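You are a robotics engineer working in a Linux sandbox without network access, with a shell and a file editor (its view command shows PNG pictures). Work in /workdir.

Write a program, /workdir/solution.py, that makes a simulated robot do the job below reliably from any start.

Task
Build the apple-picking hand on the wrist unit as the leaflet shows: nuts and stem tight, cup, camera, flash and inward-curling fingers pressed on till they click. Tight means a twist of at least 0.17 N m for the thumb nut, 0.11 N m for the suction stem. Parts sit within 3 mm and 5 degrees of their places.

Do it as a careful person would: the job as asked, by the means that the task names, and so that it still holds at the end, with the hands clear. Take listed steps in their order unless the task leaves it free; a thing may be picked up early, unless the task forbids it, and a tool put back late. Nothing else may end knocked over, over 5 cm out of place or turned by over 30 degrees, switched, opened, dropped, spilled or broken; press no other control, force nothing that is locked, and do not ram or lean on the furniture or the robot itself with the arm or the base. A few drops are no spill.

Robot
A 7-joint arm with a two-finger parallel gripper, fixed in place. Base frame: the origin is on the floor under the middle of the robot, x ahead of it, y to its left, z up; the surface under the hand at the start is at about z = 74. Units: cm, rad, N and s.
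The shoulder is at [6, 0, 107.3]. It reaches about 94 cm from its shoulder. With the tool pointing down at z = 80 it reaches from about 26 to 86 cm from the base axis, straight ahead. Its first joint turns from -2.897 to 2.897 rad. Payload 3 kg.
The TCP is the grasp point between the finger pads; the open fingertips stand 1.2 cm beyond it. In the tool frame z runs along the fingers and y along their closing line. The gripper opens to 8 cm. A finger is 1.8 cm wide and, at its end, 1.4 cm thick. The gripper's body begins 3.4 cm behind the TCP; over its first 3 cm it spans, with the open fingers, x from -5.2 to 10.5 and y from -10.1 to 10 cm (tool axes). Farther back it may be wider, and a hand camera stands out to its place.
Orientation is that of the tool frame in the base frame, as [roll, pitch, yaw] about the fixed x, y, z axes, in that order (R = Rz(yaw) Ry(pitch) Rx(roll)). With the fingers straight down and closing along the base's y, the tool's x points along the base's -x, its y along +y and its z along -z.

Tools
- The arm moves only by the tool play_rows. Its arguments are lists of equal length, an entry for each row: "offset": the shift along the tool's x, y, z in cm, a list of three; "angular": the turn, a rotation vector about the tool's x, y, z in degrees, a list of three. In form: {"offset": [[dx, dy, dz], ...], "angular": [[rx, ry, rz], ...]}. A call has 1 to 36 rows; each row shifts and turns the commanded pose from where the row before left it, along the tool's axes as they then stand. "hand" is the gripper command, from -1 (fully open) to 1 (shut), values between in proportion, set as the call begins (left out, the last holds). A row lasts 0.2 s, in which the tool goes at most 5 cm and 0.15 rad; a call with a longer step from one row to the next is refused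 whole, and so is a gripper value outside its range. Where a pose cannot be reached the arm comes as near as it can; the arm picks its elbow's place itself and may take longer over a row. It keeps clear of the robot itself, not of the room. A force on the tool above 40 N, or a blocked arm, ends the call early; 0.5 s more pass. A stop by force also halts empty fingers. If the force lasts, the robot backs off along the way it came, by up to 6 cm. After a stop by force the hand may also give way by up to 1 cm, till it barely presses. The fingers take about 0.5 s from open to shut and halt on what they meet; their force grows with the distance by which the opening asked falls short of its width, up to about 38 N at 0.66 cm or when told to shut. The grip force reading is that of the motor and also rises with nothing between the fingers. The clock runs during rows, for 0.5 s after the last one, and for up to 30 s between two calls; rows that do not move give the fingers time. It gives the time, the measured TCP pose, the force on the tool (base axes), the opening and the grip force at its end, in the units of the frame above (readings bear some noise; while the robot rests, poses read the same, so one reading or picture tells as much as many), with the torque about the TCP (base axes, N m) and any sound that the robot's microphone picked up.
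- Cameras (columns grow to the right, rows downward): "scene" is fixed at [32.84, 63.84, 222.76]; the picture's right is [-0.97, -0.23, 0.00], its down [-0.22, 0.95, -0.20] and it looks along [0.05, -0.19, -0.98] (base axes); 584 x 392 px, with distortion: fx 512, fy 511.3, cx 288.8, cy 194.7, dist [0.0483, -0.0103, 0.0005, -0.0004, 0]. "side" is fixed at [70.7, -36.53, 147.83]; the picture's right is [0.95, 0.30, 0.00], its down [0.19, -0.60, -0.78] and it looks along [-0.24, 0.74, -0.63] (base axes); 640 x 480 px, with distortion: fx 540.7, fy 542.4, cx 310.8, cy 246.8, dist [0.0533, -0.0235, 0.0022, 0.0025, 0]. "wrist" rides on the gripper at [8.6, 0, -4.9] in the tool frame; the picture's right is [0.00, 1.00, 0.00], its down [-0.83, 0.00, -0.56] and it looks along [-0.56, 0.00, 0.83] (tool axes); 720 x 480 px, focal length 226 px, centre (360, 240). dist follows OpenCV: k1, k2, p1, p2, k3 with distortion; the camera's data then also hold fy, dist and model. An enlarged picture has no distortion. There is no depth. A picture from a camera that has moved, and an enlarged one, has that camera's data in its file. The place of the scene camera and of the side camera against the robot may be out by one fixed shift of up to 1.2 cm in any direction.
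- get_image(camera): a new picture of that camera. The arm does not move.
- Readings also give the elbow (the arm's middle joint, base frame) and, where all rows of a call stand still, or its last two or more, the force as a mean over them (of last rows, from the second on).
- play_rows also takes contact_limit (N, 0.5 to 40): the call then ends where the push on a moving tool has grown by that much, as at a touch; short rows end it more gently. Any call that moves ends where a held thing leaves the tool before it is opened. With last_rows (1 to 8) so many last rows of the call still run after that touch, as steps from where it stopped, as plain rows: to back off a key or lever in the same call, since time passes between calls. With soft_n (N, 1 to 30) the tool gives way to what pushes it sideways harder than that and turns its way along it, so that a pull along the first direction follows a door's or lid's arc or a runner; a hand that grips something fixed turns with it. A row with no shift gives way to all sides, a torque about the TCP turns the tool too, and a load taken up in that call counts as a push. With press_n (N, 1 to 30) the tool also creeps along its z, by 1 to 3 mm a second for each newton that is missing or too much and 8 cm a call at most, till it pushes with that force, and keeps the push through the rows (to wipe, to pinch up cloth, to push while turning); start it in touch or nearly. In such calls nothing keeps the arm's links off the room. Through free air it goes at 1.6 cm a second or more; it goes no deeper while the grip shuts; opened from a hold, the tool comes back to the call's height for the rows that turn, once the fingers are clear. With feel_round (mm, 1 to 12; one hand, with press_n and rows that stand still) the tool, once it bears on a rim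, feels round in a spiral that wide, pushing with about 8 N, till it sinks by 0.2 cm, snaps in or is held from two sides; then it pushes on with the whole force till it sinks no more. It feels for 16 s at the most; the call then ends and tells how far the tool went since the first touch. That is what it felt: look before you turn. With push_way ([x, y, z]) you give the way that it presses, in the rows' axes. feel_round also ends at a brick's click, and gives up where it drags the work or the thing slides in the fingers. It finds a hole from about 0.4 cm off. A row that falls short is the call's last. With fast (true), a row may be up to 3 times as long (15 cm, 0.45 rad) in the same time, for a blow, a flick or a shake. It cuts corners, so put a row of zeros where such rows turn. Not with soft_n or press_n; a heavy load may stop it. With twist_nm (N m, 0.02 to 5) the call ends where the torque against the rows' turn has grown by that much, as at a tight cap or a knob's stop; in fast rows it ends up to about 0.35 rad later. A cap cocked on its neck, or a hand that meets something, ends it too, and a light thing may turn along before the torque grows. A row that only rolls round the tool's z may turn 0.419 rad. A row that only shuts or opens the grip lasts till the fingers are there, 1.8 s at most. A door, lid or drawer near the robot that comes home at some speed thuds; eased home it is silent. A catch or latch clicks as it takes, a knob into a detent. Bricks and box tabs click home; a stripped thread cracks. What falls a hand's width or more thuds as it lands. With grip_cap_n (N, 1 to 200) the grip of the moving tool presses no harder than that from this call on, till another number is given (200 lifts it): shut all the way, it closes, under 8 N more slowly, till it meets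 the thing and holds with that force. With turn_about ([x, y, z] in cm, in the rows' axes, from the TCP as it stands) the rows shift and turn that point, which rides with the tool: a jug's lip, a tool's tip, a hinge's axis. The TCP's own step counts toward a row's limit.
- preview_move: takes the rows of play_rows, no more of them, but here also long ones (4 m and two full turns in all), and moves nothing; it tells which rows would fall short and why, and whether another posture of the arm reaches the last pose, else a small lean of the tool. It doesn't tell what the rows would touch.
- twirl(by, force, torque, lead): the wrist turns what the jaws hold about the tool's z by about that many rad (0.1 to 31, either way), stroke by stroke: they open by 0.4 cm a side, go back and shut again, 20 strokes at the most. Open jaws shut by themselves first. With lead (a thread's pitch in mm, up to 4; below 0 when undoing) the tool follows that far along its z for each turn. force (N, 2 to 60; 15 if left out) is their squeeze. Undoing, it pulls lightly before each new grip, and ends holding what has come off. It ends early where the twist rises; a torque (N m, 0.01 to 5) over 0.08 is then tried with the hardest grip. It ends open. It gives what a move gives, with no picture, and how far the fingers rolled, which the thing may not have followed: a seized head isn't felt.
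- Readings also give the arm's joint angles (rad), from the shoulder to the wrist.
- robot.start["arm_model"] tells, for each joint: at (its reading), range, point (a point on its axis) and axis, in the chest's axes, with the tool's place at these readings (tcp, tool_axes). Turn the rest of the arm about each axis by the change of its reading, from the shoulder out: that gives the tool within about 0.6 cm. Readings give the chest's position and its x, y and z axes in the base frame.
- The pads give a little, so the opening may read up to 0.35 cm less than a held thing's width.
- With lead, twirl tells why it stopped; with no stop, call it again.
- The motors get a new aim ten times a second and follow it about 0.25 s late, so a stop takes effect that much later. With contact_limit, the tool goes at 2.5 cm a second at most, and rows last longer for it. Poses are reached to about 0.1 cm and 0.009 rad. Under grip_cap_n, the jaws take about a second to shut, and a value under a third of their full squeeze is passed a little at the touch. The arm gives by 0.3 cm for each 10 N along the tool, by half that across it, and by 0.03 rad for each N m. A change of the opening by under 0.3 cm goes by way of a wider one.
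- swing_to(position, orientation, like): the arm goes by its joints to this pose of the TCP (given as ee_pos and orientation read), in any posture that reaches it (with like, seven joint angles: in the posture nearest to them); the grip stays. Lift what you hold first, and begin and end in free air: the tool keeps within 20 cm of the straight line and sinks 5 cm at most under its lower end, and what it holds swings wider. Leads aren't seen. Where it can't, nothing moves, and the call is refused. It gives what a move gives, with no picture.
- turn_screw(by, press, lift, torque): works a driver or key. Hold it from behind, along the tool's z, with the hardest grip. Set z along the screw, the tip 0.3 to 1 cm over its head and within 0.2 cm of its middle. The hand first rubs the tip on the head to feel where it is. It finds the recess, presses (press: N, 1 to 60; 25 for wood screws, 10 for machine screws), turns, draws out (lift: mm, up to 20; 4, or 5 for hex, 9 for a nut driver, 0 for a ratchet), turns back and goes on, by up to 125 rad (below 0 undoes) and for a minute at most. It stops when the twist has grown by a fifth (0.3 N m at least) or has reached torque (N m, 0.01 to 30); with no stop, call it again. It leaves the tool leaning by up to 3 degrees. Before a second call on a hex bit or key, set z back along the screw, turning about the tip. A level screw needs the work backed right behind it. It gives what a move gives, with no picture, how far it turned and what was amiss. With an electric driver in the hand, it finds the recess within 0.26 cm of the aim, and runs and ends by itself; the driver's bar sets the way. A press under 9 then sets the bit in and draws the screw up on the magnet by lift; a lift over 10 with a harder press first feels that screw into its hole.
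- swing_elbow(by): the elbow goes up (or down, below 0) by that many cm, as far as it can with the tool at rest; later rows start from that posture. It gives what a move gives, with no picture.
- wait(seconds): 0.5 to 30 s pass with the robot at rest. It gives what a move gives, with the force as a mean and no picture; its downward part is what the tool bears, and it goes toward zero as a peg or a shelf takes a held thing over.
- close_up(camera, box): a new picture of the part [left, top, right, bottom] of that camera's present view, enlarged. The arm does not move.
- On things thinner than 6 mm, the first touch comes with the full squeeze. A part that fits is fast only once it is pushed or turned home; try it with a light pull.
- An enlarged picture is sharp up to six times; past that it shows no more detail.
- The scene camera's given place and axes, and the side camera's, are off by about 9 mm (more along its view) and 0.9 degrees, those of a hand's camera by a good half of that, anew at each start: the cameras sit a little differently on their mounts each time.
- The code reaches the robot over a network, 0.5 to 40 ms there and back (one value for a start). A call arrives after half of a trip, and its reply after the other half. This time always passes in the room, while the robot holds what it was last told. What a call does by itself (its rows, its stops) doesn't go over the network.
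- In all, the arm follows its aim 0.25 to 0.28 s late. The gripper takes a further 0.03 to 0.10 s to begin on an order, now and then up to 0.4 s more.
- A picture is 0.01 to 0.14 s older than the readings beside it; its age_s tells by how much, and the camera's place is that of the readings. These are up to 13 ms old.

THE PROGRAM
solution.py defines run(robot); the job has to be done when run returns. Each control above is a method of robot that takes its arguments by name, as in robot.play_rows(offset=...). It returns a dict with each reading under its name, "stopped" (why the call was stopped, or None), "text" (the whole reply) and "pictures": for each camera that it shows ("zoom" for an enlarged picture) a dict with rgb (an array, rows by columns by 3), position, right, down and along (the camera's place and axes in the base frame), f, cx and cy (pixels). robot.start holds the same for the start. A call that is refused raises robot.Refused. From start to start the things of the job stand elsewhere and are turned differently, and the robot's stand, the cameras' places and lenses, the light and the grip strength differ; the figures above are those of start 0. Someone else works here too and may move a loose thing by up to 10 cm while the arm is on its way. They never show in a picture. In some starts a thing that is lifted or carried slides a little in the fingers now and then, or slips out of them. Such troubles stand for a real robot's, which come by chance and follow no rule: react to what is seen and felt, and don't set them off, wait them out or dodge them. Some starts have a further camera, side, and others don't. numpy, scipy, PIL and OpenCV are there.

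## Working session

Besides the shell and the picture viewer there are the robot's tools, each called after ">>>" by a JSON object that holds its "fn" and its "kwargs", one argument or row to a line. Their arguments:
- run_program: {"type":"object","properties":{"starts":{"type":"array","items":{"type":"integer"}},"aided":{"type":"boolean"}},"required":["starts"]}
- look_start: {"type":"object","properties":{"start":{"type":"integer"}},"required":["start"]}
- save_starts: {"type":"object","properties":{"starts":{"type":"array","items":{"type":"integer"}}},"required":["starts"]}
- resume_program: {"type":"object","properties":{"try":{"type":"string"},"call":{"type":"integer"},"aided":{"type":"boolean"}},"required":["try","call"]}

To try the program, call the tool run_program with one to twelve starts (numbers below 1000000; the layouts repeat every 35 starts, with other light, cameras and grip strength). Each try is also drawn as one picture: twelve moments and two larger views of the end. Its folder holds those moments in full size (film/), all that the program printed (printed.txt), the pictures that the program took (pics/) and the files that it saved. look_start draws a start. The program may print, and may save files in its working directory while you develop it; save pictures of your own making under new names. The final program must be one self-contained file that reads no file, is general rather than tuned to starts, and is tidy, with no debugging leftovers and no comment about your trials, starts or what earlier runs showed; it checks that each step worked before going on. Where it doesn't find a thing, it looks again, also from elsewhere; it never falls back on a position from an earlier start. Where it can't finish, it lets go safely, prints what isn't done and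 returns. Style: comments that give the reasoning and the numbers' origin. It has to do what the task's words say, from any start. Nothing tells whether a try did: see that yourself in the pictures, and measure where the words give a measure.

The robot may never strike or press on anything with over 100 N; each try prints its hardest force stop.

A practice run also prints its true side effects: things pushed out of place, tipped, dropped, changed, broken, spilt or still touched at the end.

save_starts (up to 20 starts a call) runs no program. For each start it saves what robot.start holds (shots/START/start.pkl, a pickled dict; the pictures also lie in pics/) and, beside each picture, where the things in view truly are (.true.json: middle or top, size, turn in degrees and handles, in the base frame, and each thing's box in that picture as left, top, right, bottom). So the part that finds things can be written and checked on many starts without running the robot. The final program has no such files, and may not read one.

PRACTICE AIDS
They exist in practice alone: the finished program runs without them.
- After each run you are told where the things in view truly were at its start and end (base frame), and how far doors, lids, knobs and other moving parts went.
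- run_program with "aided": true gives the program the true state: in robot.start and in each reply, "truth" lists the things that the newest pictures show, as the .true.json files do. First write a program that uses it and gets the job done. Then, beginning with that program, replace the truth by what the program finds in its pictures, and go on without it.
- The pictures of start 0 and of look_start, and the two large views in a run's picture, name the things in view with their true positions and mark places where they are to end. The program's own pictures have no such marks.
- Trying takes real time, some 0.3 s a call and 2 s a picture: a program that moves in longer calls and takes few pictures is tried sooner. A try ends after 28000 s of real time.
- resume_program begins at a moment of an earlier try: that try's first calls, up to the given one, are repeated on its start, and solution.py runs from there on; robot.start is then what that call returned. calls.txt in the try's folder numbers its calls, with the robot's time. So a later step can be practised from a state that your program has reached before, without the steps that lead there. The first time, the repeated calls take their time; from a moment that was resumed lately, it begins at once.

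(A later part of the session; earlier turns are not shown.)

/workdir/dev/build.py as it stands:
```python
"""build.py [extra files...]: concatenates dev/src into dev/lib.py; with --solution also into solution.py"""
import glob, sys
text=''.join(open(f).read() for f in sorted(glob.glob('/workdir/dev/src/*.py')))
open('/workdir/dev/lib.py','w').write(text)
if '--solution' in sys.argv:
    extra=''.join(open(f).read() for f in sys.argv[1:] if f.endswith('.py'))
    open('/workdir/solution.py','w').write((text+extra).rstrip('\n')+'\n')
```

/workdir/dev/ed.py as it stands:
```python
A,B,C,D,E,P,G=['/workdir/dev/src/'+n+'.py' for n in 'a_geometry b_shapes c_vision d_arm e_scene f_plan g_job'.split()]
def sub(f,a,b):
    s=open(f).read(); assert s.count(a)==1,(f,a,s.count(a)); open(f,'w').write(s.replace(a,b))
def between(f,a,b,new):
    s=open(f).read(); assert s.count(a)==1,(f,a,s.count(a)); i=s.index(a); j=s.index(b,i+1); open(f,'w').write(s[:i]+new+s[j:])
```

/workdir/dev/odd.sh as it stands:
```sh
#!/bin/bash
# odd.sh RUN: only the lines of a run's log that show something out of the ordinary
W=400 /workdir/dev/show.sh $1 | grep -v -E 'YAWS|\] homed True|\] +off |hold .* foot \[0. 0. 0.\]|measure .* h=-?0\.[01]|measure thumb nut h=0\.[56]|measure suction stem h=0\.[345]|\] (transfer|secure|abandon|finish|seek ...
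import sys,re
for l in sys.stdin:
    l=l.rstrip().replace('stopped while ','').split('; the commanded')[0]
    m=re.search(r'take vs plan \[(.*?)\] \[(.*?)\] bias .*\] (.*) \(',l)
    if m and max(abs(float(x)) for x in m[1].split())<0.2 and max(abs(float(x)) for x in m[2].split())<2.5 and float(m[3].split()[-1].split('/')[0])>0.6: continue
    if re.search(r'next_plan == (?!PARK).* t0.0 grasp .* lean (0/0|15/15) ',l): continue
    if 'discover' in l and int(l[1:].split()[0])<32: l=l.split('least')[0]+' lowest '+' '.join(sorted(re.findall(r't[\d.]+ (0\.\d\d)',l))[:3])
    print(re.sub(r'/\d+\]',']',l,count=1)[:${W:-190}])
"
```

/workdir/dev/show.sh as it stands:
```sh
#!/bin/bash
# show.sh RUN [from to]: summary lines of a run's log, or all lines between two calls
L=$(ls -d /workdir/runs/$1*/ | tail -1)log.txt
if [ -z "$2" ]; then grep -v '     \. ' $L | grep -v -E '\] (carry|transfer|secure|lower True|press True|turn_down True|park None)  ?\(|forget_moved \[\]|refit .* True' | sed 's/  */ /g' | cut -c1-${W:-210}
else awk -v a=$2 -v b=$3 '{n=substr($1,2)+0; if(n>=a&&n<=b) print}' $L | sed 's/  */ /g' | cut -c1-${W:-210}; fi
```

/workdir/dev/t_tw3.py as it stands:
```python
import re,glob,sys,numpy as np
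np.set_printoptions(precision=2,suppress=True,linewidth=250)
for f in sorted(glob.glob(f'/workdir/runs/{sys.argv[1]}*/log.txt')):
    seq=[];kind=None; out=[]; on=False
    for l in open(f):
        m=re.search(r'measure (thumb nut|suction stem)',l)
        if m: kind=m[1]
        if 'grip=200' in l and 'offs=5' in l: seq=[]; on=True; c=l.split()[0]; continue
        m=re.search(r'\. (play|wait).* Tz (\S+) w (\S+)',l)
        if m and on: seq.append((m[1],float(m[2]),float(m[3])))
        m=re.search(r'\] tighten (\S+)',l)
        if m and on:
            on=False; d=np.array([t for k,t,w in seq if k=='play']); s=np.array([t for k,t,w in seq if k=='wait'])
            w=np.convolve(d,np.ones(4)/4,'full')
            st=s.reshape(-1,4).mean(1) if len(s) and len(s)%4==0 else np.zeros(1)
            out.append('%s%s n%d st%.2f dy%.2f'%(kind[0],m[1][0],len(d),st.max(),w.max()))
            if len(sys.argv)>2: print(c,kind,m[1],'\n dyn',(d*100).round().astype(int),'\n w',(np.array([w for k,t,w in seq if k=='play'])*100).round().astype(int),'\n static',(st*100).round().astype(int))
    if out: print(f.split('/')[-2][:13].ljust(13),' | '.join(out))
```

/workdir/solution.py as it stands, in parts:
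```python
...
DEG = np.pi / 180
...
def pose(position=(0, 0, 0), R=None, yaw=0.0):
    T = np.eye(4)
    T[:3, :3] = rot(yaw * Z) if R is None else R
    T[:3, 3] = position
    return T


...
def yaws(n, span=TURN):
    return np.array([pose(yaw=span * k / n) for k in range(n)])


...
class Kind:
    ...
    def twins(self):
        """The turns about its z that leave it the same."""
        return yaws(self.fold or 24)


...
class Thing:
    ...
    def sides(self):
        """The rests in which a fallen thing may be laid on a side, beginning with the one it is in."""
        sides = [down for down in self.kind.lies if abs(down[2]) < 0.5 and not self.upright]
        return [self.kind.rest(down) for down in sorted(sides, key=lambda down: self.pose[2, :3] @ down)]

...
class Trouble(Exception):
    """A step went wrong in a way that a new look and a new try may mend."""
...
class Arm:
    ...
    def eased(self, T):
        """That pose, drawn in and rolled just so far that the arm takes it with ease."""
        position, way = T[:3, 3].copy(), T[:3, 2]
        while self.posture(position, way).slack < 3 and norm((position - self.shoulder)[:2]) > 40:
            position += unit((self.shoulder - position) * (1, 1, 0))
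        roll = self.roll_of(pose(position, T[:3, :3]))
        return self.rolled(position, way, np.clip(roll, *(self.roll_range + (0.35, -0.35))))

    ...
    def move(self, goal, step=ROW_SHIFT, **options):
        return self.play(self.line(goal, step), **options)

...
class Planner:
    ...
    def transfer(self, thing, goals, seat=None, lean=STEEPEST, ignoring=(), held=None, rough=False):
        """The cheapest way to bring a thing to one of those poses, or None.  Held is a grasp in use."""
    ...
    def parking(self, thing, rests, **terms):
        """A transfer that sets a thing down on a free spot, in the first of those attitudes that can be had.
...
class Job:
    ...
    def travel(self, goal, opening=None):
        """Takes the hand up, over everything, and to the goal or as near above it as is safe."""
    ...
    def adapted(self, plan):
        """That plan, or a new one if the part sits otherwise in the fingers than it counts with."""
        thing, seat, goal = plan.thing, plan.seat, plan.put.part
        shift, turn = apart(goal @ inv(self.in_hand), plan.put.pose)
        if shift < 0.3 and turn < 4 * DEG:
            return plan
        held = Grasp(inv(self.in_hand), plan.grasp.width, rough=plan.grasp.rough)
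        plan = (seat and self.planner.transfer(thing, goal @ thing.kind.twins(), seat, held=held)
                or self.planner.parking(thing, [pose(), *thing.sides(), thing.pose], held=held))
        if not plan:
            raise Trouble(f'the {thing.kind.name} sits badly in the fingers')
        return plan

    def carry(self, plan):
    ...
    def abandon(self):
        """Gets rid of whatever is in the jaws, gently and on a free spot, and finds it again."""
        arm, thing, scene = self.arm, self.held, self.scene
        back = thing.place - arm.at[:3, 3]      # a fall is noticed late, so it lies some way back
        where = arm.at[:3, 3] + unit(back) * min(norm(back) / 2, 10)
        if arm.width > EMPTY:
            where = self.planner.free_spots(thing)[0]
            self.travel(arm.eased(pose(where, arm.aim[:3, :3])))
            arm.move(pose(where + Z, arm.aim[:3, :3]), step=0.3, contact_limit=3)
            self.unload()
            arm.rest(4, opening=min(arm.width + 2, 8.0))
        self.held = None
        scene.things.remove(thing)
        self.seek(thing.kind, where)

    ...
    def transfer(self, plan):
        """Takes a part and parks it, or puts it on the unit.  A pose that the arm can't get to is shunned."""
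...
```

```bash
cd /workdir; W=150 dev/show.sh 024_start45 126 147; echo; W=150 dev/show.sh 024_start45 433 440; echo;  W=170 dev/show.sh 024_start45 712 727
```

```text
[126 205/241] hold knuckle block foot [0. 0. 0.] turn [0. 0. 0.] 0.68/1.0
[126 205/241] carry REPLAN knuckle block from [-3.6 -2.41 8.3 ] y-150.0 t0.3 grasp [0.91 0. 2.7 ] lean -1/6 cost 0.0+0.0+2.0 open 0.0 laden 0 to [-3.2
[127 205/242] . play offs=1 cont=5 -> [-4.25 -2.77 10.6 ] y29.9 t6.1 F [-0.4 0.1 0.3] Tz 0.00 w 1.96 q7 -1.94 q3 0.17 
[128 206/242] . play offs=1 cont=5 -> [-4.21 -2.52 10.17] y29.9 t6.1 F [ 0. 0.8 -1.1] Tz 0.00 w 1.96 q7 -1.94 q3 0.16 
[129 207/243] . play offs=1 cont=5 -> [-4.15 -2.39 9.73] y29.9 t6.1 F [-0.3 0.3 0.6] Tz -0.01 w 1.95 q7 -1.93 q3 0.16 STOP stopped in row 1: contact 
[129 208/243] homed False [-0.09 -0.03 -0.02]
[129 208/243] lower False (0s)
[129 208/243] off [ 0.09 -0.01 1.23]
[130 208/243] . play offs=1 -> [-4.14 -2.39 9.73] y29.9 t6.1 F [-0.3 0. 0.1] Tz 0.00 w 1.95 q7 -1.93 q3 0.16 
[131 209/244] . play offs=5 -> [-4.16 -2.41 10.99] y29.9 t6.1 F [ 0.1 0.4 -1. ] Tz 0.01 w 1.95 q7 -1.94 q3 0.17 
[132 210/245] . play offs=2 -> [-4.23 -2.38 15.16] y30.0 t6.2 F [ 0.5 0. -1.5] Tz 0.02 w 1.95 q7 -1.98 q3 0.20 
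[133 211/246] . play offs=2 -> [-5. -2.71 15.07] y30.0 t6.2 F [-0.1 -0.4 -0.9] Tz 0.02 w 1.95 q7 -1.97 q3 0.20 
[134 212/247] . play offs=1 cont=5 -> [-5.1 -2.66 11.22] y30.0 t6.2 F [-0.2 -0.3 -0.2] Tz 0.02 w 1.95 q7 -1.92 q3 0.18 
[135 214/248] hold knuckle block foot [0. 0. 0.] turn [0. 0. 0.] 0.67/1.0
[135 214/248] carry (0s)
[136 214/248] . play offs=1 cont=5 -> [-4.8 -2.56 10.68] y30.0 t6.2 F [-0.2 0. -0.2] Tz 0.01 w 1.95 q7 -1.92 q3 0.17 
[137 215/249] . play offs=1 cont=5 -> [-4.42 -2.41 10.23] y30.0 t6.2 F [-0.1 0.5 -1.4] Tz 0.01 w 1.95 q7 -1.93 q3 0.17 
[138 216/249] . play offs=1 cont=5 -> [-4.11 -2.34 9.73] y30.0 t6.3 F [-0.7 0.6 2.1] Tz 0.02 w 1.95 q7 -1.92 q3 0.16 
[138 217/249] homed True [-0.03 0.01 -0.02]
[139 217/250] . play offs=10 cont=4 -> [-4.09 -2.51 9.65] y30.1 t6.5 F [ 0.1 -0.2 -0.7] Tz 0.00 w 1.95 q7 -1.92 q3 0.16 STOP stopped in row 3: contact
[139 218/250] off [0.08 0.13 1.15]
[140 218/250] . play offs=1 -> [-3.99 -2.43 9.66] y30.1 t6.6 F [ 0.1 1.3 -0.2] Tz 0.04 w 1.95 q7 -1.92 q3 0.15 
[141 219/251] . play offs=9 cont=8 -> [-4.06 -2.45 9.43] y30.0 t6.8 F [ 0.7 -0.9 -0.1] Tz 0.00 w 1.95 q7 -1.91 q3 0.15 STOP stopped in row 5: contact 
[141 220/251] off [0.01 0.09 0.94]
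[142 220/252] . play offs=1 -> [-3.94 -2.48 9.47] y30.0 t6.3 F [-0.5 -0.2 0.8] Tz 0.01 w 1.95 q7 -1.92 q3 0.16 
[143 221/253] . play offs=8 cont=14 -> [-4.19 -2.44 8.66] y29.9 t6.6 F [-1.3 3.9 6.1] Tz -0.04 w 1.97 q7 -1.90 q3 0.15 
[143 223/253] lower True (0s)
[143 223/253] off [0.13 0.02 0.16]
[144 223/254] . play offs=1 -> [-4.18 -2.44 8.67] y30.0 t6.3 F [1. 2.8 1.5] Tz 0.01 w 1.95 q7 -1.91 q3 0.15 
[145 224/254] . play offs=4 hand=0.12 -> [-4.04 -2.48 8.68] y30.0 t6.3 F [0.13 0.52 0.02] Tz 0.00 w 3.56 q7 -1.91 q3 0.15 
[146 225/255] . play offs=1 cont=5 -> [-4.08 -2.5 12.66] y30.0 t6.3 F [ 0.9 -0.5 -1.2] Tz 0.01 w 3.56 q7 -1.96 q3 0.19 
[146 227/255] transfer (1s)

[433 647/588] . play offs=1 cont=5 -> [ 0.05 -4.86 12.35] y-60.0 t0.3 F [ 0.1 0.7 -0.6] Tz -0.02 w 2.35 q7 -0.67 q3 0.14 
[434 648/589] . play offs=1 cont=5 -> [-0.08 -4.92 12.03] y-60.0 t0.3 F [-0.2 -0.8 -0.2] Tz -0.02 w 2.35 q7 -0.66 q3 0.14 
[435 648/590] . play offs=1 cont=5 -> [-0.06 -4.96 11.59] y-60.0 t0.4 F [ 0.7 0.2 -0.9] Tz -0.02 w 2.35 q7 -0.66 q3 0.14 
[435 649/590] homed True [-0.11 -0.07 0.02]
[436 649/593] . play offs=10 cont=4 -> [-0.02 -4.86 10.46] y-60.0 t0.2 F [-0.2 0.9 1. ] Tz -0.02 w 2.35 q7 -0.65 q3 0.13 STOP stopped in row 9: the fo
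[436 651/593] lower True (0s)
[436 651/593] off [0.06 0.04 0.01]
[437 651/594] . play offs=1 -> [-0.02 -4.86 10.46] y-60.0 t0.2 F [0.1 0.4 0.6] Tz -0.01 w 2.35 q7 -0.65 q3 0.13 
[438 652/594] . play offs=4 hand=0.19 -> [-0.02 -4.86 10.46] y-60.0 t0.2 F [-0.16 0.19 0.02] Tz 0.01 w 3.29 q7 -0.65 q3 0.13 
[439 653/596] . play offs=1 cont=5 -> [-0.27 -4.76 14.32] y-60.0 t0.2 F [-0.5 -0.7 0.4] Tz -0.01 w 3.29 q7 -0.67 q3 0.15 
[439 656/596] transfer (0s)
[440 656/597] measure thumb nut h=0.54 [-0.04 -4.83 8.57] y120.0 t0.0 d=[-0.03 0.04 0.54] 0.80/1.0 (0s)

[712 1043/903] refit curved finger True [ 0.26 -0.1 0. ] 0.5 0.78/0.8
[713 1043/904] . play offs=1 cont=5 -> [34.15 14.93 7.63] y-117.4 t45.2 F [-0.3 0.2 0.7] Tz 0.02 w 2.57 q7 -0.74 q3 0.26 
[714 1044/904] . play offs=1 cont=5 -> [34.38 16. 6.69] y-117.9 t45.1 F [ 0. -0.3 -1. ] Tz 0.00 w 2.57 q7 -0.69 q3 0.22 
[715 1045/905] . play offs=1 cont=5 -> [34.84 17.16 5.7 ] y-118.2 t45.3 F [0.1 0.7 0.8] Tz 0.00 w 2.57 q7 -0.66 q3 0.18 
[715 1047/905] homed True [ 0.15 0.16 -0.15]
[716 1047/906] . play offs=4 grip=200 hand=1.0 -> [34.89 17.09 5.66] y-118.2 t45.3 F [ 0.14 -0.17 -0.08] Tz 0.00 w 1.00 q7 -0.66 q3 0.19 
[718 1048/908] . play offs=1 cont=5 -> [34.98 17.01 9.53] y-118.1 t45.2 F [-0.5 -0.2 -0.4] Tz 0.03 w 1.00 q7 -0.64 q3 0.17 
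[718 1050/908] take vs plan [ 0.22 -0.01 -0.48] [ 0.12 -0.01 0.12] bias [-0.18 0. 0.1 ] [-0. -0.09 -0. ] 0.75/0.8 0.80/0.8 (0s)
[718 1050/909] carry TROUBLE the curved finger sits badly in the fingers
[718 1050/909] transfer TROUBLE the curved finger sits badly in the fingers
[719 1050/911] . play offs=4 -> [34.64 16.87 18.46] y-118.2 t45.3 F [0.8 0.4 0.4] Tz -0.02 w 1.00 q7 -0.61 q3 0.09 
[720 1052/913] . play offs=9 -> [ 25.06 -13.1 18.22] y-118.3 t45.2 F [ 0.7 0.9 -1.1] Tz -0.02 w 1.00 q7 -1.01 q3 1.24 
[721 1055/919] . play offs=36 cont=3 -> [ 24.9 -12.78 8.58] y-118.3 t45.2 F [-0.9 -0.3 -1.7] Tz 0.00 w 1.00 q7 -0.58 q3 0.73 
[722 1062/920] . play offs=22 cont=3 -> [ 24.95 -12.88 8.1 ] y-118.1 t44.8 F [ 0. -0.5 -0.7] Tz -0.01 w 1.00 q7 -0.59 q3 0.73 
[723 1063/921] . play offs=1 -> [ 24.95 -12.88 8.1 ] y-118.1 t44.8 F [-0.1 -0.2 0. ] Tz -0.02 w 1.00 q7 -0.59 q3 0.73 
[724 1063/921] . play offs=4 hand=0.25 -> [ 24.95 -12.88 8.1 ] y-118.1 t44.8 F [ 0.08 -0.03 0.1 ] Tz -0.01 w 2.99 q7 -0.59 q3 0.73 
[725 1065/922] . play offs=4 -> [ 24.86 -12.91 16.01] y-118.1 t44.8 F [0.2 0.1 0.1] Tz -0.01 w 2.99 q7 -0.45 q3 0.90 
[726 1066/922] . play offs=1 -> [ 25.08 -12.95 18.1 ] y-118.1 t44.8 F [ 0.1 -0.4 0.8] Tz 0.00 w 2.99 q7 -0.41 q3 0.97 
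[727 1067/923] . swin by=40 -> [ 25.08 -12.97 18.08] y-118.1 t44.8 F [ 0.2 -0.6 -0.1] Tz 0.01 w 2.99 q7 -0.16 q3 0.82 
```

```bash
cd /workdir/dev && cat > e2.py <<'E'
from ed import *
sub(G, """        plan = (seat and self.planner.transfer(thing, goal @ thing.kind.twins(), seat, held=held)
                or self.planner.parking(thing, [pose(), *thing.sides(), thing.pose], held=held))
        if not plan:
            raise Trouble(f'the {thing.kind.name} sits badly in the fingers')
        return plan
""", """        fresh = (seat and self.planner.transfer(thing, goal @ thing.kind.twins(), seat, held=held)
                 or self.planner.parking(thing, [pose(), *thing.sides(), thing.pose], held=held))
        if not fresh and (seat or shift > 0.8 or turn > 10 * DEG):      # a free spot has that much to spare
            raise Trouble(f'the {thing.kind.name} sits badly in the fingers')
        return fresh or plan
""")
sub(G, """            self.travel(arm.eased(pose(where, arm.aim[:3, :3])))
            arm.move(pose(where + Z, arm.aim[:3, :3]), step=0.3, contact_limit=3)
""", """            T = min(pose(where + Z) @ yaws(24) @ pose(R=arm.aim[:3, :3]), key=arm.strain)
            self.travel(T)
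            arm.move(T, step=0.3, contact_limit=3)
""")
E
python3 e2.py && cd .. && export OMP_NUM_THREADS=1 OPENBLAS_NUM_THREADS=1 && python3 dev/build.py --solution && python3 dev/lint.py | grep -v "unused  undefined  shadows"; cp solution.py bak/clean_1420.py; W=170 dev/odd.sh 024_start42 | grep -v "take vs plan"; python3 dev/build.py --solution dev/x_log.py
```

```text
never read: ['_']
long: [] lines 2263
[30 39] discover  lowest 0.71 0.74 0.80
[30 39] survey unit [55.16 33.95 73.96] -45.01 mount [ 0.07 -0.17 0.32] [ 4.18 -3.35 -3.23] missing [] (37s)
[87 147] measure knuckle block h=-0.24 [0.04 3.58 5.8 ] y89.4 t0.0 d=[-0.13 -0.18 0. ] 0.75/0.8 (0s)
[172 257] hold thumb nut foot [-0.12 -0. 0.03] turn [ 0. -0.31 0. ] 0.60/1.0 0.75/1.0
[254 390] carry TROUBLE travelling: stopped in row 7: the held thing left the tool
[261 402] discover least 0.58 mb nut [20.32 -3.85 0. ] y45.0 t0.0 0.90 (1s)
[272 416] carry TROUBLE rising: stopped in row 2: the held thing left the tool
[279 428] discover least 0.58 mb nut [20.92 2.13 2.47] y-135.0 t0.0 0.70 (1s)
[279 428] next_plan == PARK thumb nut from [20.92 2.13 2.47] y-135.0 t0.0 grasp [-0.6 0. 0.76] lean 30/30 cost 1.3+3.6+6.0 open 4.0 laden 1 to [-33.41 7.99 2.28] y60.0 t6
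[283 441] take TROUBLE the thumb nut has shifted
[283 441] next_plan == PARK thumb nut from [20.96 2.13 2.47] y112.6 t0.0 grasp [-0.6 0. 0.76] lean 30/30 cost 1.3+3.6+6.0 open 4.0 laden 1 to [-33.41 7.99 2.28] y60.0 t60
[299 471] carry REPLAN PARK thumb nut from [-33.33 8.09 4.31] y60.1 t59.9 grasp [-0.74 -0.03 1.06] lean -1/30 cost 0.0+0.0+5.9 open 0.0 laden 0 to [-33.41 8. 2.28] y60.2 
[307 479] refit thumb nut False [0. 0. 0.] 0.0 0.33/1.0
[320 500] discover least 0.58 mb nut [-32.34 8.68 0.54] y-127.8 t62.0 0.75 (1s)
[320 500] park TROUBLE a thumb nut had to be found again
[320 500] next_plan == thumb nut from [-32.34 8.68 0.54] y-127.8 t62.0 grasp [-0.45 0. 2.58] lean 32/30 cost 0.4+2.4+2.4 open 4.0 laden 1 to [-4.16 2.4 8.63] y150.0 t0.0 
[334 520] carry REPLAN thumb nut from [-4.16 2.46 10.94] y150.1 t0.1 grasp [ 0.04 -0.05 2.43] lean -1/30 cost 0.0+0.0+2.4 open 0.0 laden 0 to [-4.16 2.4 8.63] y150.0 t0.0
```

>>> {"fn": "run_program", "kwargs": {
  "starts": [47,48,49,50,52,53]
}}

```text
start 47: the program ran to its end; ended at 1001 s after 680 calls; force stops 0; side effects: none; picture: runs/025_start47/film.png
truly, at the start (base frame, cm): drive gear middle [37.4, 70.9, 74.8], turned 91.0 degrees; knuckle block middle [61.3, 51.2, 75.9], turned -88.0 degrees; knuckle block middle [51.8, 52.7, 75.9], turned -3.0 degrees; knuckle block middle [27.8, 40.8, 75.9], turned 97.0 degrees; three-armed cover middle [33.5, 48.5, 75.1], turned 49.0 degrees; thumb nut middle [66.4, 19.3, 75.2], turned -159.0 degrees; thumb nut middle [38.1, 37.1, 75.2], turned 80.0 degrees; thumb nut middle [82.6, 6.4, 75.2], turned -24.0 degrees; suction stem middle [15.3, 59.0, 75.6], turned 71.0 degrees; suction cup middle [35.3, 28.1, 75.4], turned -156.0 degrees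; fruit camera middle [44.8, 18.0, 75.6], turned -62.0 degrees; flash head middle [62.1, 14.8, 75.6], turned 50.0 degrees; curved finger middle [84.2, 26.9, 79.4], turned -32.0 degrees; curved finger middle [75.8, 34.6, 79.4], turned 82.0 degrees; curved finger middle [73.8, 8.9, 79.4], turned -28.0 degrees; peg board middle [77.1, 24.0, 75.1], turned -45.0 degrees
truly, at the end (base frame, cm): drive gear middle [51.6, 37.5, 80.6], turned 60.0 degrees; knuckle block middle [47.9, 38.4, 81.7], turned 165.0 degrees; knuckle block middle [54.1, 40.0, 81.7], turned 45.0 degrees; knuckle block middle [52.6, 33.9, 81.7], turned -74.0 degrees; three-armed cover middle [52.8, 37.1, 82.5], turned 75.0 degrees; thumb nut middle [50.4, 42.1, 83.3], turned -162.0 degrees; thumb nut middle [56.3, 36.2, 83.3], turned 127.0 degrees; thumb nut middle [48.2, 34.1, 83.3], turned 7.0 degrees; suction stem middle [51.6, 37.5, 85.3], turned 27.0 degrees; suction cup middle [51.6, 37.5, 87.4], turned -155.0 degrees; fruit camera middle [44.8, 44.3, 80.3], turned 135.0 degrees; flash head middle [58.5, 30.6, 80.2], turned 96.0 degrees; curved finger middle [47.1, 38.6, 87.6], turned 164.0 degrees; curved finger middle [54.7, 40.6, 87.6], turned 45.0 degrees; curved finger middle [52.8, 33.2, 87.6], turned -74.0 degrees
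The hand is built.
robot 1001 s, real 909 s, cpu 37 s, 680 calls, 105 pictures

start 48: the program ran to its end; ended at 1040 s after 705 calls; force stops 0; side effects: none; picture: runs/025_start48/film.png
truly, at the start (base frame, cm): drive gear middle [80.1, -20.1, 74.8], turned 150.0 degrees; knuckle block middle [48.9, -57.4, 75.9], turned 63.0 degrees; knuckle block middle [63.4, -17.9, 75.9], turned 35.0 degrees; knuckle block middle [61.6, -0.7, 75.9], turned 33.0 degrees; three-armed cover middle [74.4, -32.8, 75.1], turned 40.0 degrees; thumb nut middle [37.9, -22.1, 75.2], turned -45.0 degrees; thumb nut middle [45.0, -61.0, 75.2], turned -161.0 degrees; thumb nut middle [36.4, -32.8, 75.2], turned -147.0 degrees; suction stem middle [55.3, -27.2, 75.6], turned 128.0 degrees; suction cup middle [59.3, -45.4, 75.4], turned 74.0 degrees; fruit camera middle [53.1, -53.2, 75.6], turned 30.0 degrees; flash head middle [31.6, -42.8, 75.6], turned -137.0 degrees; curved finger middle [34.9, -39.7, 79.4], turned 48.0 degrees; curved finger middle [34.0, -80.2, 79.4], turned -109.0 degrees; curved finger middle [27.3, -53.3, 79.4], turned -2.0 degrees
truly, at the end (base frame, cm): drive gear middle [44.6, -44.5, 80.6], turned 106.0 degrees; knuckle block middle [47.3, -47.2, 81.7], turned -45.0 degrees; knuckle block middle [45.5, -40.9, 81.7], turned 75.0 degrees; knuckle block middle [41.0, -45.5, 81.7], turned -165.0 degrees; three-armed cover middle [44.2, -45.7, 82.5], turned -15.0 degrees; thumb nut middle [41.2, -41.1, 83.3], turned -94.0 degrees; thumb nut middle [49.2, -43.3, 83.3], turned -162.0 degrees; thumb nut middle [43.3, -49.2, 83.3], turned -88.0 degrees; suction stem middle [44.6, -44.5, 85.3], turned 98.0 degrees; suction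 cup middle [44.6, -44.5, 87.4], turned 119.0 degrees; fruit camera middle [51.4, -37.7, 80.3], turned -135.0 degrees; flash head middle [37.7, -51.4, 80.2], turned 43.0 degrees; curved finger middle [47.8, -47.7, 87.6], turned -45.0 degrees; curved finger middle [40.2, -45.8, 87.6], turned -165.0 degrees; curved finger middle [45.7, -40.1, 87.6], turned 75.0 degrees
The hand is built.
robot 1040 s, real 898 s, cpu 40 s, 705 calls, 110 pictures

start 49: the program ran to its end; ended at 1129 s after 785 calls; force stops 0; side effects: none; picture: runs/025_start49/film.png
truly, at the start (base frame, cm): drive gear middle [53.3, 48.3, 74.8], turned 70.0 degrees; knuckle block middle [19.4, 64.7, 75.9], turned -74.0 degrees; knuckle block middle [8.0, 54.5, 75.9], turned 109.0 degrees; knuckle block middle [17.4, 47.2, 75.9], turned -68.0 degrees; three-armed cover middle [33.3, 55.0, 75.1], turned -106.0 degrees; thumb nut middle [44.3, 15.9, 75.2], turned 177.0 degrees; thumb nut middle [63.1, 3.9, 75.2], turned 137.0 degrees; thumb nut middle [31.8, 32.9, 75.2], turned -157.0 degrees; suction stem middle [34.6, 26.9, 75.6], turned -106.0 degrees; suction cup middle [25.4, 69.3, 75.4], turned 134.0 degrees; fruit camera middle [56.5, 21.1, 75.6], turned -101.0 degrees; flash head middle [50.4, 9.8, 75.6], turned 100.0 degrees; curved finger middle [62.3, 40.2, 79.4], turned 35.0 degrees; curved finger middle [61.9, 24.2, 79.4], turned 1.0 degrees; curved finger middle [61.1, 11.4, 79.4], turned 172.0 degrees; peg board middle [70.0, 24.0, 75.1], turned -45.0 degrees
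truly, at the end (base frame, cm): drive gear middle [44.6, 37.4, 80.6], turned 59.0 degrees; knuckle block middle [41.0, 38.4, 81.7], turned 165.0 degrees; knuckle block middle [45.5, 33.8, 81.7], turned -75.0 degrees; knuckle block middle [47.1, 40.0, 81.7], turned 46.0 degrees; three-armed cover middle [44.2, 38.6, 82.5], turned -166.0 degrees; thumb nut middle [43.3, 42.1, 83.3], turned 146.0 degrees; thumb nut middle [41.2, 34.1, 83.3], turned 131.0 degrees; thumb nut middle [49.2, 36.2, 83.3], turned -127.0 degrees; suction stem middle [44.6, 37.5, 85.3], turned -105.0 degrees; suction cup middle [44.6, 37.5, 87.4], turned 104.0 degrees; fruit camera middle [37.7, 44.3, 80.3], turned 135.0 degrees; flash head middle [51.4, 30.6, 80.2], turned 145.0 degrees; curved finger middle [47.7, 40.6, 87.6], turned 46.0 degrees; curved finger middle [40.2, 38.6, 87.6], turned 164.0 degrees; curved finger middle [45.7, 33.0, 87.6], turned -75.0 degrees
knuckle block: stopped while travelling: stopped in row 17: the held thing left the tool; the commanded pose is now the measured one
knuckle block: a knuckle block had to be found again
fruit camera: stopped while travelling: stopped in row 17: the held thing left the tool; the commanded pose is now the measured one
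The hand is built.
robot 1129 s, real 1074 s, cpu 40 s, 785 calls, 118 pictures

start 50: the program ran to its end; ended at 1164 s after 791 calls; force stops 0; side effects: none; picture: runs/025_start50/film.png
truly, at the start (base frame, cm): drive gear middle [66.4, 10.2, 74.8], turned -6.0 degrees; knuckle block middle [52.3, 14.4, 75.9], turned 129.0 degrees; knuckle block middle [90.2, -7.4, 75.9], turned -67.0 degrees; knuckle block middle [59.4, 35.7, 75.9], turned 48.0 degrees; three-armed cover middle [87.0, 12.8, 75.1], turned 85.0 degrees; thumb nut middle [54.5, -32.7, 75.2], turned 168.0 degrees; thumb nut middle [68.9, -37.8, 75.2], turned 148.0 degrees; thumb nut middle [90.8, -19.5, 75.2], turned 35.0 degrees; suction stem middle [72.5, 7.9, 75.6], turned -134.0 degrees; suction cup middle [67.8, 17.4, 75.4], turned 151.0 degrees; fruit camera middle [60.4, 2.5, 75.6], turned 1.0 degrees; flash head middle [58.4, -20.8, 75.6], turned 73.0 degrees; curved finger middle [85.2, -0.8, 79.4], turned -84.0 degrees; curved finger middle [68.5, -24.6, 79.4], turned -124.0 degrees; curved finger middle [64.1, -17.2, 79.4], turned 13.0 degrees
truly, at the end (base frame, cm): drive gear middle [73.0, -5.0, 80.6], turned -67.0 degrees; knuckle block middle [71.1, -1.7, 81.7], turned 120.0 degrees; knuckle block middle [76.8, -5.0, 81.7], turned 0.0 degrees; knuckle block middle [71.1, -8.4, 81.7], turned -120.0 degrees; three-armed cover middle [71.7, -5.0, 82.5], turned -91.0 degrees; thumb nut middle [68.2, -5.0, 83.3], turned 162.0 degrees; thumb nut middle [75.4, -0.8, 83.3], turned 146.0 degrees; thumb nut middle [75.4, -9.2, 83.3], turned 48.0 degrees; suction stem middle [73.0, -5.0, 85.3], turned -14.0 degrees; suction cup middle [73.0, -5.0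, 87.4], turned 136.0 degrees; fruit camera middle [73.0, 4.7, 80.3], turned -90.0 degrees; flash head middle [73.0, -14.7, 80.2], turned 137.0 degrees; curved finger middle [70.7, -9.1, 87.6], turned -120.0 degrees; curved finger middle [70.7, -1.0, 87.6], turned 119.0 degrees; curved finger middle [77.6, -5.0, 87.6], turned 0.0 degrees
knuckle block: the knuckle block is not home
curved finger: stopped while travelling: stopped in row 1: the held thing left the tool; the commanded pose is now the measured one
The hand is built.
robot 1164 s, real 1043 s, cpu 60 s, 791 calls, 125 pictures

start 52: the program ran to its end; ended at 1266 s after 849 calls; force stops 1, the hardest at 40 N; side effects: none; picture: runs/025_start52/film.png
truly, at the start (base frame, cm): drive gear middle [34.6, 55.7, 74.8], turned 137.0 degrees; knuckle block middle [61.5, 60.0, 75.9], turned -49.0 degrees; knuckle block middle [52.5, 49.9, 75.9], turned -84.0 degrees; knuckle block middle [45.1, 44.6, 75.9], turned 36.0 degrees; three-armed cover middle [34.7, 69.4, 75.1], turned -40.0 degrees; thumb nut middle [64.4, 29.5, 75.2], turned -42.0 degrees; thumb nut middle [75.4, 15.4, 75.2], turned -145.0 degrees; thumb nut middle [72.5, 5.6, 75.2], turned 37.0 degrees; suction stem middle [56.0, 62.1, 75.6], turned -101.0 degrees; suction cup middle [43.9, 52.2, 75.4], turned 68.0 degrees; fruit camera middle [45.6, 36.5, 75.6], turned -128.0 degrees; flash head middle [65.3, 21.3, 75.6], turned 174.0 degrees; curved finger middle [78.8, 6.1, 79.4], turned -71.0 degrees; curved finger middle [70.1, 52.2, 79.4], turned 88.0 degrees; curved finger middle [93.3, 14.1, 79.4], turned 170.0 degrees
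truly, at the end (base frame, cm): drive gear middle [62.2, 41.1, 80.6], turned 108.0 degrees; knuckle block middle [58.6, 42.0, 81.7], turned 165.0 degrees; knuckle block middle [63.2, 37.5, 81.7], turned -73.0 degrees; knuckle block middle [64.8, 43.6, 81.7], turned 45.0 degrees; three-armed cover middle [61.4, 40.1, 82.5], turned -45.0 degrees; thumb nut middle [66.9, 39.8, 83.3], turned -121.0 degrees; thumb nut middle [61.0, 45.6, 83.3], turned -147.0 degrees; thumb nut middle [58.8, 37.6, 83.3], turned 36.0 degrees; suction stem middle [62.2, 41.0, 85.3], turned -81.0 degrees; suction cup middle [62.2, 41.0, 87.5], turned 12.0 degrees; fruit camera middle [55.4, 47.9, 80.3], turned 135.0 degrees; flash head middle [69.1, 34.2, 80.2], turned -141.0 degrees; curved finger middle [57.8, 42.2, 87.6], turned 166.0 degrees; curved finger middle [65.3, 44.2, 87.6], turned 46.0 degrees; curved finger middle [63.4, 36.7, 87.6], turned -73.0 degrees
knuckle block: the knuckle block has fallen
suction cup: stopped while travelling: stopped in row 6: the held thing left the tool; the commanded pose is now the measured one
suction cup: the suction cup sits badly in the fingers
suction cup: a suction cup had to be found again
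The hand is built.
robot 1266 s, real 1112 s, cpu 53 s, 849 calls, 157 pictures

start 53: the program ran to its end; ended at 932 s after 620 calls; force stops 0; side effects: none; picture: runs/025_start53/film.png
truly, at the start (base frame, cm): drive gear middle [38.7, 16.5, 74.8], turned 174.0 degrees; knuckle block middle [32.8, 52.4, 75.9], turned 129.0 degrees; knuckle block middle [33.9, 34.8, 75.9], turned -30.0 degrees; knuckle block middle [21.4, 44.2, 75.9], turned -41.0 degrees; three-armed cover middle [43.8, 47.9, 75.1], turned 87.0 degrees; thumb nut middle [75.5, 29.4, 75.2], turned 60.0 degrees; thumb nut middle [68.7, 37.8, 75.2], turned 111.0 degrees; thumb nut middle [49.6, 20.6, 75.2], turned -1.0 degrees; suction stem middle [18.4, 65.2, 75.6], turned -99.0 degrees; suction cup middle [48.9, 58.5, 75.4], turned -58.0 degrees; fruit camera middle [64.9, 18.0, 75.6], turned 42.0 degrees; flash head middle [72.1, 8.8, 75.6], turned -26.0 degrees; curved finger middle [67.4, -4.6, 79.4], turned 169.0 degrees; curved finger middle [82.4, 21.7, 79.4], turned -112.0 degrees; curved finger middle [83.9, 5.7, 79.4], turned 31.0 degrees
truly, at the end (base frame, cm): drive gear middle [51.7, 30.4, 80.6], turned -81.0 degrees; knuckle block middle [48.0, 31.4, 81.7], turned 165.0 degrees; knuckle block middle [54.3, 33.2, 81.7], turned 45.0 degrees; knuckle block middle [52.6, 26.7, 81.7], turned -75.0 degrees; three-armed cover middle [50.7, 29.5, 82.5], turned -45.0 degrees; thumb nut middle [48.2, 27.0, 83.3], turned 131.0 degrees; thumb nut middle [50.4, 35.0, 83.3], turned 110.0 degrees; thumb nut middle [56.3, 29.2, 83.3], turned -24.0 degrees; suction stem middle [51.6, 30.4, 85.3], turned -179.0 degrees; suction cup middle [51.6, 30.4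, 87.4], turned -43.0 degrees; fruit camera middle [44.8, 37.3, 80.3], turned -45.0 degrees; flash head middle [58.5, 23.5, 80.2], turned 34.0 degrees; curved finger middle [47.3, 31.6, 87.6], turned 165.0 degrees; curved finger middle [54.9, 33.7, 87.6], turned 45.0 degrees; curved finger middle [52.8, 26.0, 87.6], turned -76.0 degrees
The hand is built.
robot 932 s, real 814 s, cpu 35 s, 620 calls, 101 pictures
```

```bash
cd /workdir && python3 dev/t_tw3.py 025; W=160 dev/odd.sh 025_start52 | grep -v "take vs plan"; grep -n "passed its limit" runs/025_start52/log.txt | cut -c1-150; grep -B22 "knuckle block is not home" runs/025_start50/log.txt | tr -s ' ' | grep -v "offs=1 ->" | cut -c1-130
```

```text
025_start47   tT n15 st0.07 dy0.21 | tT n18 st0.13 dy0.25 | tT n10 st0.11 dy0.28 | sT n12 st0.15 dy0.16
025_start48   tT n9 st0.07 dy0.29 | tT n12 st0.22 dy0.26 | tT n17 st0.15 dy0.25 | sT n5 st0.22 dy0.19
025_start49   tT n11 st0.11 dy0.30 | tT n37 st0.15 dy0.27 | tT n23 st0.16 dy0.30 | sT n9 st0.15 dy0.16
025_start50   tT n11 st0.24 dy0.29 | tT n21 st0.12 dy0.24 | tT n14 st0.17 dy0.32 | sT n11 st0.23 dy0.17
025_start52   tT n11 st0.11 dy0.31 | tT n14 st0.07 dy0.27 | tT n12 st0.13 dy0.27 | sT n4 st0.18 dy0.13
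025_start53   tT n14 st0.10 dy0.31 | tT n9 st0.07 dy0.31 | tT n11 st0.17 dy0.33 | sT n3 st0.16 dy0.13
[29 30] discover  lowest 0.73 0.75 0.79
[29 30] survey unit [62.21 41.03 73.98] -44.97 mount [0.03 0.16 0.19] [-5.48 -7.83 -2.53] missing [] (24s)
[64 103] next_plan == PARK knuckle block from [-13.2 -0.56 0. ] y-39.4 t0.0 grasp [ 0. -0.6 2.04] lean 30/30 cost 2.6+4.8+2.4 open 5.2 laden 2 to [-31.12 -15.54
[79 126] carry TROUBLE the knuckle block has fallen
[89 142] discover least 0.58 block [-33.15 -17.91 0.97] y-95.3 t90.0 0.82 (2s)
[111 173] next_plan == PARK knuckle block from [-13.92 12.95 0. ] y-3.0 t0.0 grasp [ 0. -0.6 2.04] lean 30/30 cost 2.6+5.5+2.4 open 4.4 laden 1 to [-49.5 -14.12
[129 204] hold knuckle block foot [-0.15 0. 0.08] turn [-0. -3.33 0. ] 0.60/1.0 0.79/1.0
[163 247] next_plan == PARK knuckle block from [-33.15 -17.91 0.97] y-95.3 t90.0 grasp [0. 1.04 1.6 ] lean 30/30 cost 2.4+2.5+5.2 open 5.2 laden 1 to [-30.17 -1
[178 272] hold knuckle block foot [-0.05 -0. 0.19] turn [-0. -0.5 -0. ] 0.72/1.0 0.88/1.0
[185 282] carry REPLAN PARK knuckle block from [-30.4 -15.43 2.37] y-90.0 t29.9 grasp [0. 1.34 1.84] lean -1/29 cost 0.0+0.0+5.2 open 0.0 laden 0 to [-30.17 -15
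[570 879] carry TROUBLE travelling: stopped in row 6: the held thing left the tool
[603 916] discover least 0.58 on cup [-26.27 -24.68 2.93] y-135.0 t0.0 0.79 (2s)
[603 916] next_plan == PARK suction cup from [-26.27 -24.68 2.93] y-135.0 t0.0 grasp [-0.64 0. -0.14] lean 45/35 cost 2.7+3.1+4.6 open 3.6 laden 1 to [-33.55 -1
[613 934] carry TROUBLE the suction cup sits badly in the fingers
[629 969] discover least 0.58 on cup [-25.98 -24.38 2.93] y-135.0 t0.0 0.82 (1s)
[629 969] next_plan == PARK suction cup from [-25.98 -24.38 2.93] y-135.0 t0.0 grasp [-0.64 0. -0.14] lean 45/35 cost 2.7+3.1+4.6 open 3.6 laden 1 to [-33.55 -1
[651 1002] next_plan == PARK suction cup from [-33.33 -10.55 1.79] y-43.6 t90.0 grasp [0.26 0. 2.55] lean 30/50 cost 0.1+4.0+4.3 open 5.2 laden 1 to [-34.17 -10
[657 1012] refit suction cup False [0. 0. 0.] 0.0 0.11/1.0 0.21/1.0
[657 1012] forget_moved ['suction cup'] (0s)
[663 1023] discover least 0.58 on cup [-34.12 -9.65 0.85] y-41.2 t61.7 0.78 (1s)
[663 1023] take TROUBLE a suction cup had to be found again
[663 1023] next_plan == suction cup from [-34.12 -9.65 0.85] y-41.2 t61.7 grasp [0.15 0. 2.66] lean 32/30 cost 0.1+3.9+2.3 open 5.2 laden 1 to [ 0. 0. 11.84] y1
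[680 1047] carry REPLAN suction cup from [ 0.07 0.05 14.33] y149.9 t0.2 grasp [0.18 0.03 2.62] lean -1/40 cost 0.0+0.0+2.8 open 0.0 laden 0 to [ 0. 0. 11.84] y1
[693 1062] press False (0s)
[721 1097] measure suction cup h=0.21 [-0.03 -0. 11.84] y150.1 t0.0 d=[-0.02 0.02 0. ] 0.96/1.0 (0s)
[818 1224] next_plan == curved finger from [41.03 2.91 0. ] y-145.8 t0.0 grasp [0.35 0. 9.66] lean 30/30 cost 0.1+4.1+2.4 open 3.4 laden 1 to [ 3.97 -2.34 8.2 ]
[832 1243] hold curved finger foot [ 0.06 0. -0.12] turn [-0. 2.85 -0. ] 0.43/1.0 0.49/1.0 0.43/1.0 0.22/1.0 0.27/1.0 0.16/0.9 0.38/1.0 0.39/1.0 0.41/0.8 0.39/1
[845 1260] measure curved finger h=0.2 [ 3.68 -2.12 8.2 ] y-28.3 t0.0 d=[-0.05 0.35 0. ] 0.90/1.0 (0s)
692:[611 931/835]     . play offs=4 grip=200 hand=1.0 -> [-26.94 -24.62   3.08] y15.8 t45.1 F [-1.27 -0.69  3.23] Tz 0.02 w 2.39 q7 -0.60 q3 -0.45  ST
[168 252/256] off [ 0.02 -0.05 1.27]
[170 252/257] . play offs=10 cont=8 -> [-4.18 -2.28 9.88] y29.6 t13.4 F [-0.2 0.2 0.7] Tz -0.02 w 1.92 q7 -1.89 q3 -0.20 STOP stop
[170 254/257] off [ 0.07 -0.12 1.11]
[172 255/260] . play offs=9 cont=14 -> [-4.16 -2.33 9.43] y29.8 t13.4 F [-0.9 0. 0.4] Tz 0.01 w 1.92 q7 -1.89 q3 -0.20 STOP stoppe
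[172 257/260] off [ 0.08 -0.07 0.66]
[174 258/266] . play offs=10 pres=8 feel=3 -> [-4.35 -2.56 8.87] y29.2 t15.6 F [-1.11 1.61 6.55] Tz 0.01 w 1.92 q7 -1.83 q3 -0.23 
[174 264/266] lower True (0s)
[174 264/266] off [0.25 0.03 0.13]
[176 264/267] . play offs=4 hand=0.12 -> [-4.41 -2.55 9.03] y29.2 t15.5 F [-0.23 -0.07 -0.02] Tz -0.01 w 3.56 q7 -1.83 q3 -0.23 
[177 266/268] . play offs=1 cont=5 -> [-5.2 -2.95 12.91] y29.2 t15.6 F [-0.5 0.3 0. ] Tz 0.02 w 3.56 q7 -1.82 q3 -0.23 
[177 268/268] transfer (1s)
[180 269/272] . play offs=29 -> [-5.16 -3. 13.71] y171.2 t0.2 F [-0.5 -0.2 -0.3] Tz -0.03 w 3.56 q7 1.35 q3 -0.77 
[183 276/274] . swin by=40 -> [-5.08 -2.98 15.72] y171.3 t0.2 F [ 0.1 0.4 -0.4] Tz 0.03 w 3.56 q7 1.64 q3 -0.20 
[184 278/275] . swin posi=[70.03, 0.14, 89.77] orie=[3.14, 0.0, 1.42] like=[0.0, 0.49, 0.0, 1.86, -0.0, 0.79, 1.73] -> [-5.12 -2.9
[185 279/278] . play offs=32 -> [-5.11 -2.95 13.48] y56.7 t0.2 F [ 1.1 -0.4 0. ] Tz -0.04 w 3.56 q7 -2.19 q3 0.74 
[186 286/279] measure knuckle block h=1.64 [-2.79 -1.65 6.64] y-149.4 t26.3 d=[ 0.25 -0.5 0.84] 0.48/1.0 0.28/1.0 0.31/1.0 0.28/1.
[186 286/279] secure TROUBLE the knuckle block is not home
```

```bash
cd /workdir && W=175 dev/show.sh 025_start52 680 721 | grep -v "offs=1 ->\|homed\|carry (" ; python3 dev/t_tw3.py 025_start47 v | head -4
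```

```text
[680 1047/915] hold suction cup foot [0. 0. 0.] turn [0. 0. 0.] 0.81/1.0
[680 1047/915] carry REPLAN suction cup from [ 0.07 0.05 14.33] y149.9 t0.2 grasp [0.18 0.03 2.62] lean -1/40 cost 0.0+0.0+2.8 open 0.0 laden 0 to [ 0. 0. 11.84] y150.0 t0.0 (
[681 1047/916] . play offs=1 cont=5 -> [-0.1 0.12 16.55] y-26.6 t39.5 F [ 0.7 -0.9 -0.5] Tz 0.00 w 3.44 q7 -1.15 q3 -0.65 
[682 1048/917] . play offs=1 cont=5 -> [-0.24 0.17 16.04] y-26.6 t39.5 F [-0.1 -0.7 0.1] Tz 0.01 w 3.44 q7 -1.15 q3 -0.65 
[683 1048/917] . play offs=1 cont=5 -> [-0.22 0.15 15.59] y-26.9 t39.5 F [ 0.1 -0.1 -0.5] Tz -0.03 w 3.44 q7 -1.14 q3 -0.65 
[684 1049/919] . play offs=10 cont=4 -> [-0.29 0.36 15.29] y-26.9 t39.4 F [0.2 1.6 1.7] Tz 0.02 w 3.44 q7 -1.14 q3 -0.64 STOP stopped in row 4: contact 
[684 1050/919] off [ 0.25 -0.21 0.83]
[686 1051/920] . play offs=8 cont=8 -> [-0.32 0.39 15.23] y-26.9 t39.4 F [-0.2 0.7 0.7] Tz 0.00 w 3.44 q7 -1.13 q3 -0.64 STOP stopped in row 5: contact 
[686 1052/920] off [ 0.29 -0.22 0.77]
[688 1053/923] . play offs=8 cont=14 -> [-0.33 0.36 14.56] y-26.9 t39.4 F [-6. -1. 8.4] Tz -0.04 w 3.44 q7 -1.13 q3 -0.63 
[688 1055/923] lower True (0s)
[688 1055/923] off [ 0.29 -0.18 0.1 ]
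[689 1055/924] . play offs=5 pres=10 -> [-0.32 0.36 14.52] y-26.9 t39.3 F [-5.91 -1.62 9.54] Tz -0.04 w 3.44 q7 -1.13 q3 -0.63 
[690 1057/925] . play offs=5 pres=20 -> [-0.32 0.36 14.51] y-27.1 t39.3 F [-8.55 -3.78 18.36] Tz -0.03 w 3.44 q7 -1.13 q3 -0.63 
[691 1058/926] . play offs=5 pres=30 -> [-0.32 0.38 14.5 ] y-27.2 t39.3 F [-11.41 -6.27 28.79] Tz -0.04 w 3.44 q7 -1.13 q3 -0.63 
[693 1060/928] . play offs=6 cont=2.5 -> [-0.35 0.36 14.52] y-27.2 t39.5 F [-1.4 -3. 11. ] Tz 0.01 w 3.44 q7 -1.12 q3 -0.63 
[693 1062/928] press False (0s)
[695 1063/930] . play offs=9 -> [-0.48 0.22 16.56] y-26.9 t39.4 F [0.5 0.6 0.2] Tz 0.01 w 3.44 q7 -1.13 q3 -0.63 
[698 1067/932] . swin by=40 -> [-0.44 0.3 18.97] y-27.0 t39.4 F [ 0.1 0.4 -0.1] Tz 0.01 w 3.44 q7 -1.01 q3 -0.24 
[699 1068/932] . swin posi=[62.01, 41.51, 92.92] orie=[3.09, -0.69, -1.25] like=[0.8, 0.87, 0.0, 1.13, -0.57, 1.55, -0.94] -> [-0.5 0.2 18.96] y-26.7 t39.6 F [ 0.2 -0.6 -0.5] 
[700 1069/933] . play offs=2 -> [-0.29 0.05 17.04] y-26.8 t39.6 F [ 0.9 -0.9 -0.7] Tz -0.01 w 3.44 q7 -0.92 q3 0.00 
[701 1070/933] . play offs=1 cont=5 -> [-0.29 0.05 17.04] y-26.8 t39.6 F [ 0.1 -0.1 -0.7] Tz -0.03 w 3.44 q7 -0.92 q3 0.00 
[702 1071/934] hold suction cup foot [0. 0. 0.] turn [0. 0. 0.] 0.81/1.0
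[703 1071/935] . play offs=1 cont=5 -> [-0.17 0.05 16.42] y-26.8 t39.6 F [-0.1 0.6 0.1] Tz 0.01 w 3.44 q7 -0.92 q3 -0.00 
[704 1072/935] . play offs=1 cont=5 -> [-0.15 0.16 15.99] y-26.8 t39.6 F [ 0. -1. -0.3] Tz -0.01 w 3.44 q7 -0.92 q3 -0.00 
[705 1072/936] . play offs=1 cont=5 -> [-0.17 0.17 15.69] y-26.7 t39.6 F [-0.5 -0.3 0.3] Tz -0.01 w 3.44 q7 -0.92 q3 -0.00 
[706 1073/936] . play offs=11 cont=4 -> [-0.19 0.17 15.52] y-26.8 t39.6 F [ 0.6 -0.1 0.5] Tz 0.05 w 3.44 q7 -0.92 q3 -0.00 STOP stopped in row 4: contact 
[706 1074/936] off [ 0.06 -0.08 1.06]
[708 1075/938] . play offs=10 cont=8 -> [-0.2 0.21 15.49] y-26.8 t39.6 F [0. 1.1 1.2] Tz 0.00 w 3.44 q7 -0.92 q3 0.00 STOP stopped in row 5: contact 
[708 1076/938] off [ 0.09 -0.11 1.03]
[710 1077/939] . play offs=9 cont=14 -> [-0.14 0.15 15.52] y-26.8 t39.6 F [-0.4 0.2 2.1] Tz -0.03 w 3.44 q7 -0.92 q3 0.00 STOP stopped in row 6: contact 
[710 1079/939] off [ 0.01 -0.08 1.06]
[712 1081/944] . play offs=10 pres=8 feel=3 -> [-0.34 0.31 14.56] y-26.9 t39.2 F [0.26 0.35 6.19] Tz -0.01 w 3.44 q7 -0.90 q3 0.00 STOP stopped in row 10: it sank and bears ag
[712 1086/944] lower True (0s)
[712 1086/944] off [ 0.28 -0.14 0.1 ]
[713 1086/946] . play offs=5 pres=10 -> [-0.34 0.32 14.53] y-27.0 t39.3 F [-1.88 -2.34 9.06] Tz -0.04 w 3.44 q7 -0.90 q3 0.00 
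[714 1087/947] . play offs=5 pres=20 -> [-0.32 0.33 14.52] y-27.1 t39.2 F [-5.14 -4.9 19. ] Tz -0.04 w 3.44 q7 -0.90 q3 0.00 
[715 1089/949] . play offs=5 pres=30 -> [-0.32 0.34 14.51] y-27.3 t39.2 F [-8.32 -8.03 28.45] Tz -0.05 w 3.44 q7 -0.90 q3 0.00 
[717 1091/950] . play offs=6 cont=2.5 -> [-0.35 0.3 14.55] y-27.3 t39.2 F [ 0. -1.7 2.5] Tz 0.00 w 3.44 q7 -0.90 q3 0.00 STOP stopped in row 4: contact 
[717 1092/950] press True (0s)
[719 1093/952] . play offs=4 hand=-0.3 -> [-0.36 0.29 14.56] y-27.4 t39.2 F [ 0.06 -0.26 0.16] Tz -0.01 w 5.25 q7 -0.89 q3 0.00 
[720 1095/953] . play offs=1 cont=5 -> [-2.87 1.63 17.59] y-27.0 t39.4 F [-0.8 -0.5 0. ] Tz -0.01 w 5.25 q7 -0.93 q3 0.01 
[720 1097/953] transfer (1s)
[721 1097/954] measure suction cup h=0.21 [-0.03 -0. 11.84] y150.1 t0.0 d=[-0.02 0.02 0. ] 0.96/1.0 (0s)
[721 1097/954] secure (0s)
[721 1097/954] next_plan == fruit camera from [ -8.57 -14.99 0. ] y97.5 t0.0 grasp [0. 0. 2.] lean 0/0 cost 0.0+0.8+0.3 open 5.9 laden 1 to [-9.7 0. 4.6] y0.0 t0.0 (0s)
[244 thumb nut True 
 dyn [10 10 14 12 22 24 19 20 10 12 -3 -5 17 21 28] 
 w [241 241 241 241 241 240 241 241 241 237 238 235 232 232 232] 
 static [5 7 6 8]
```

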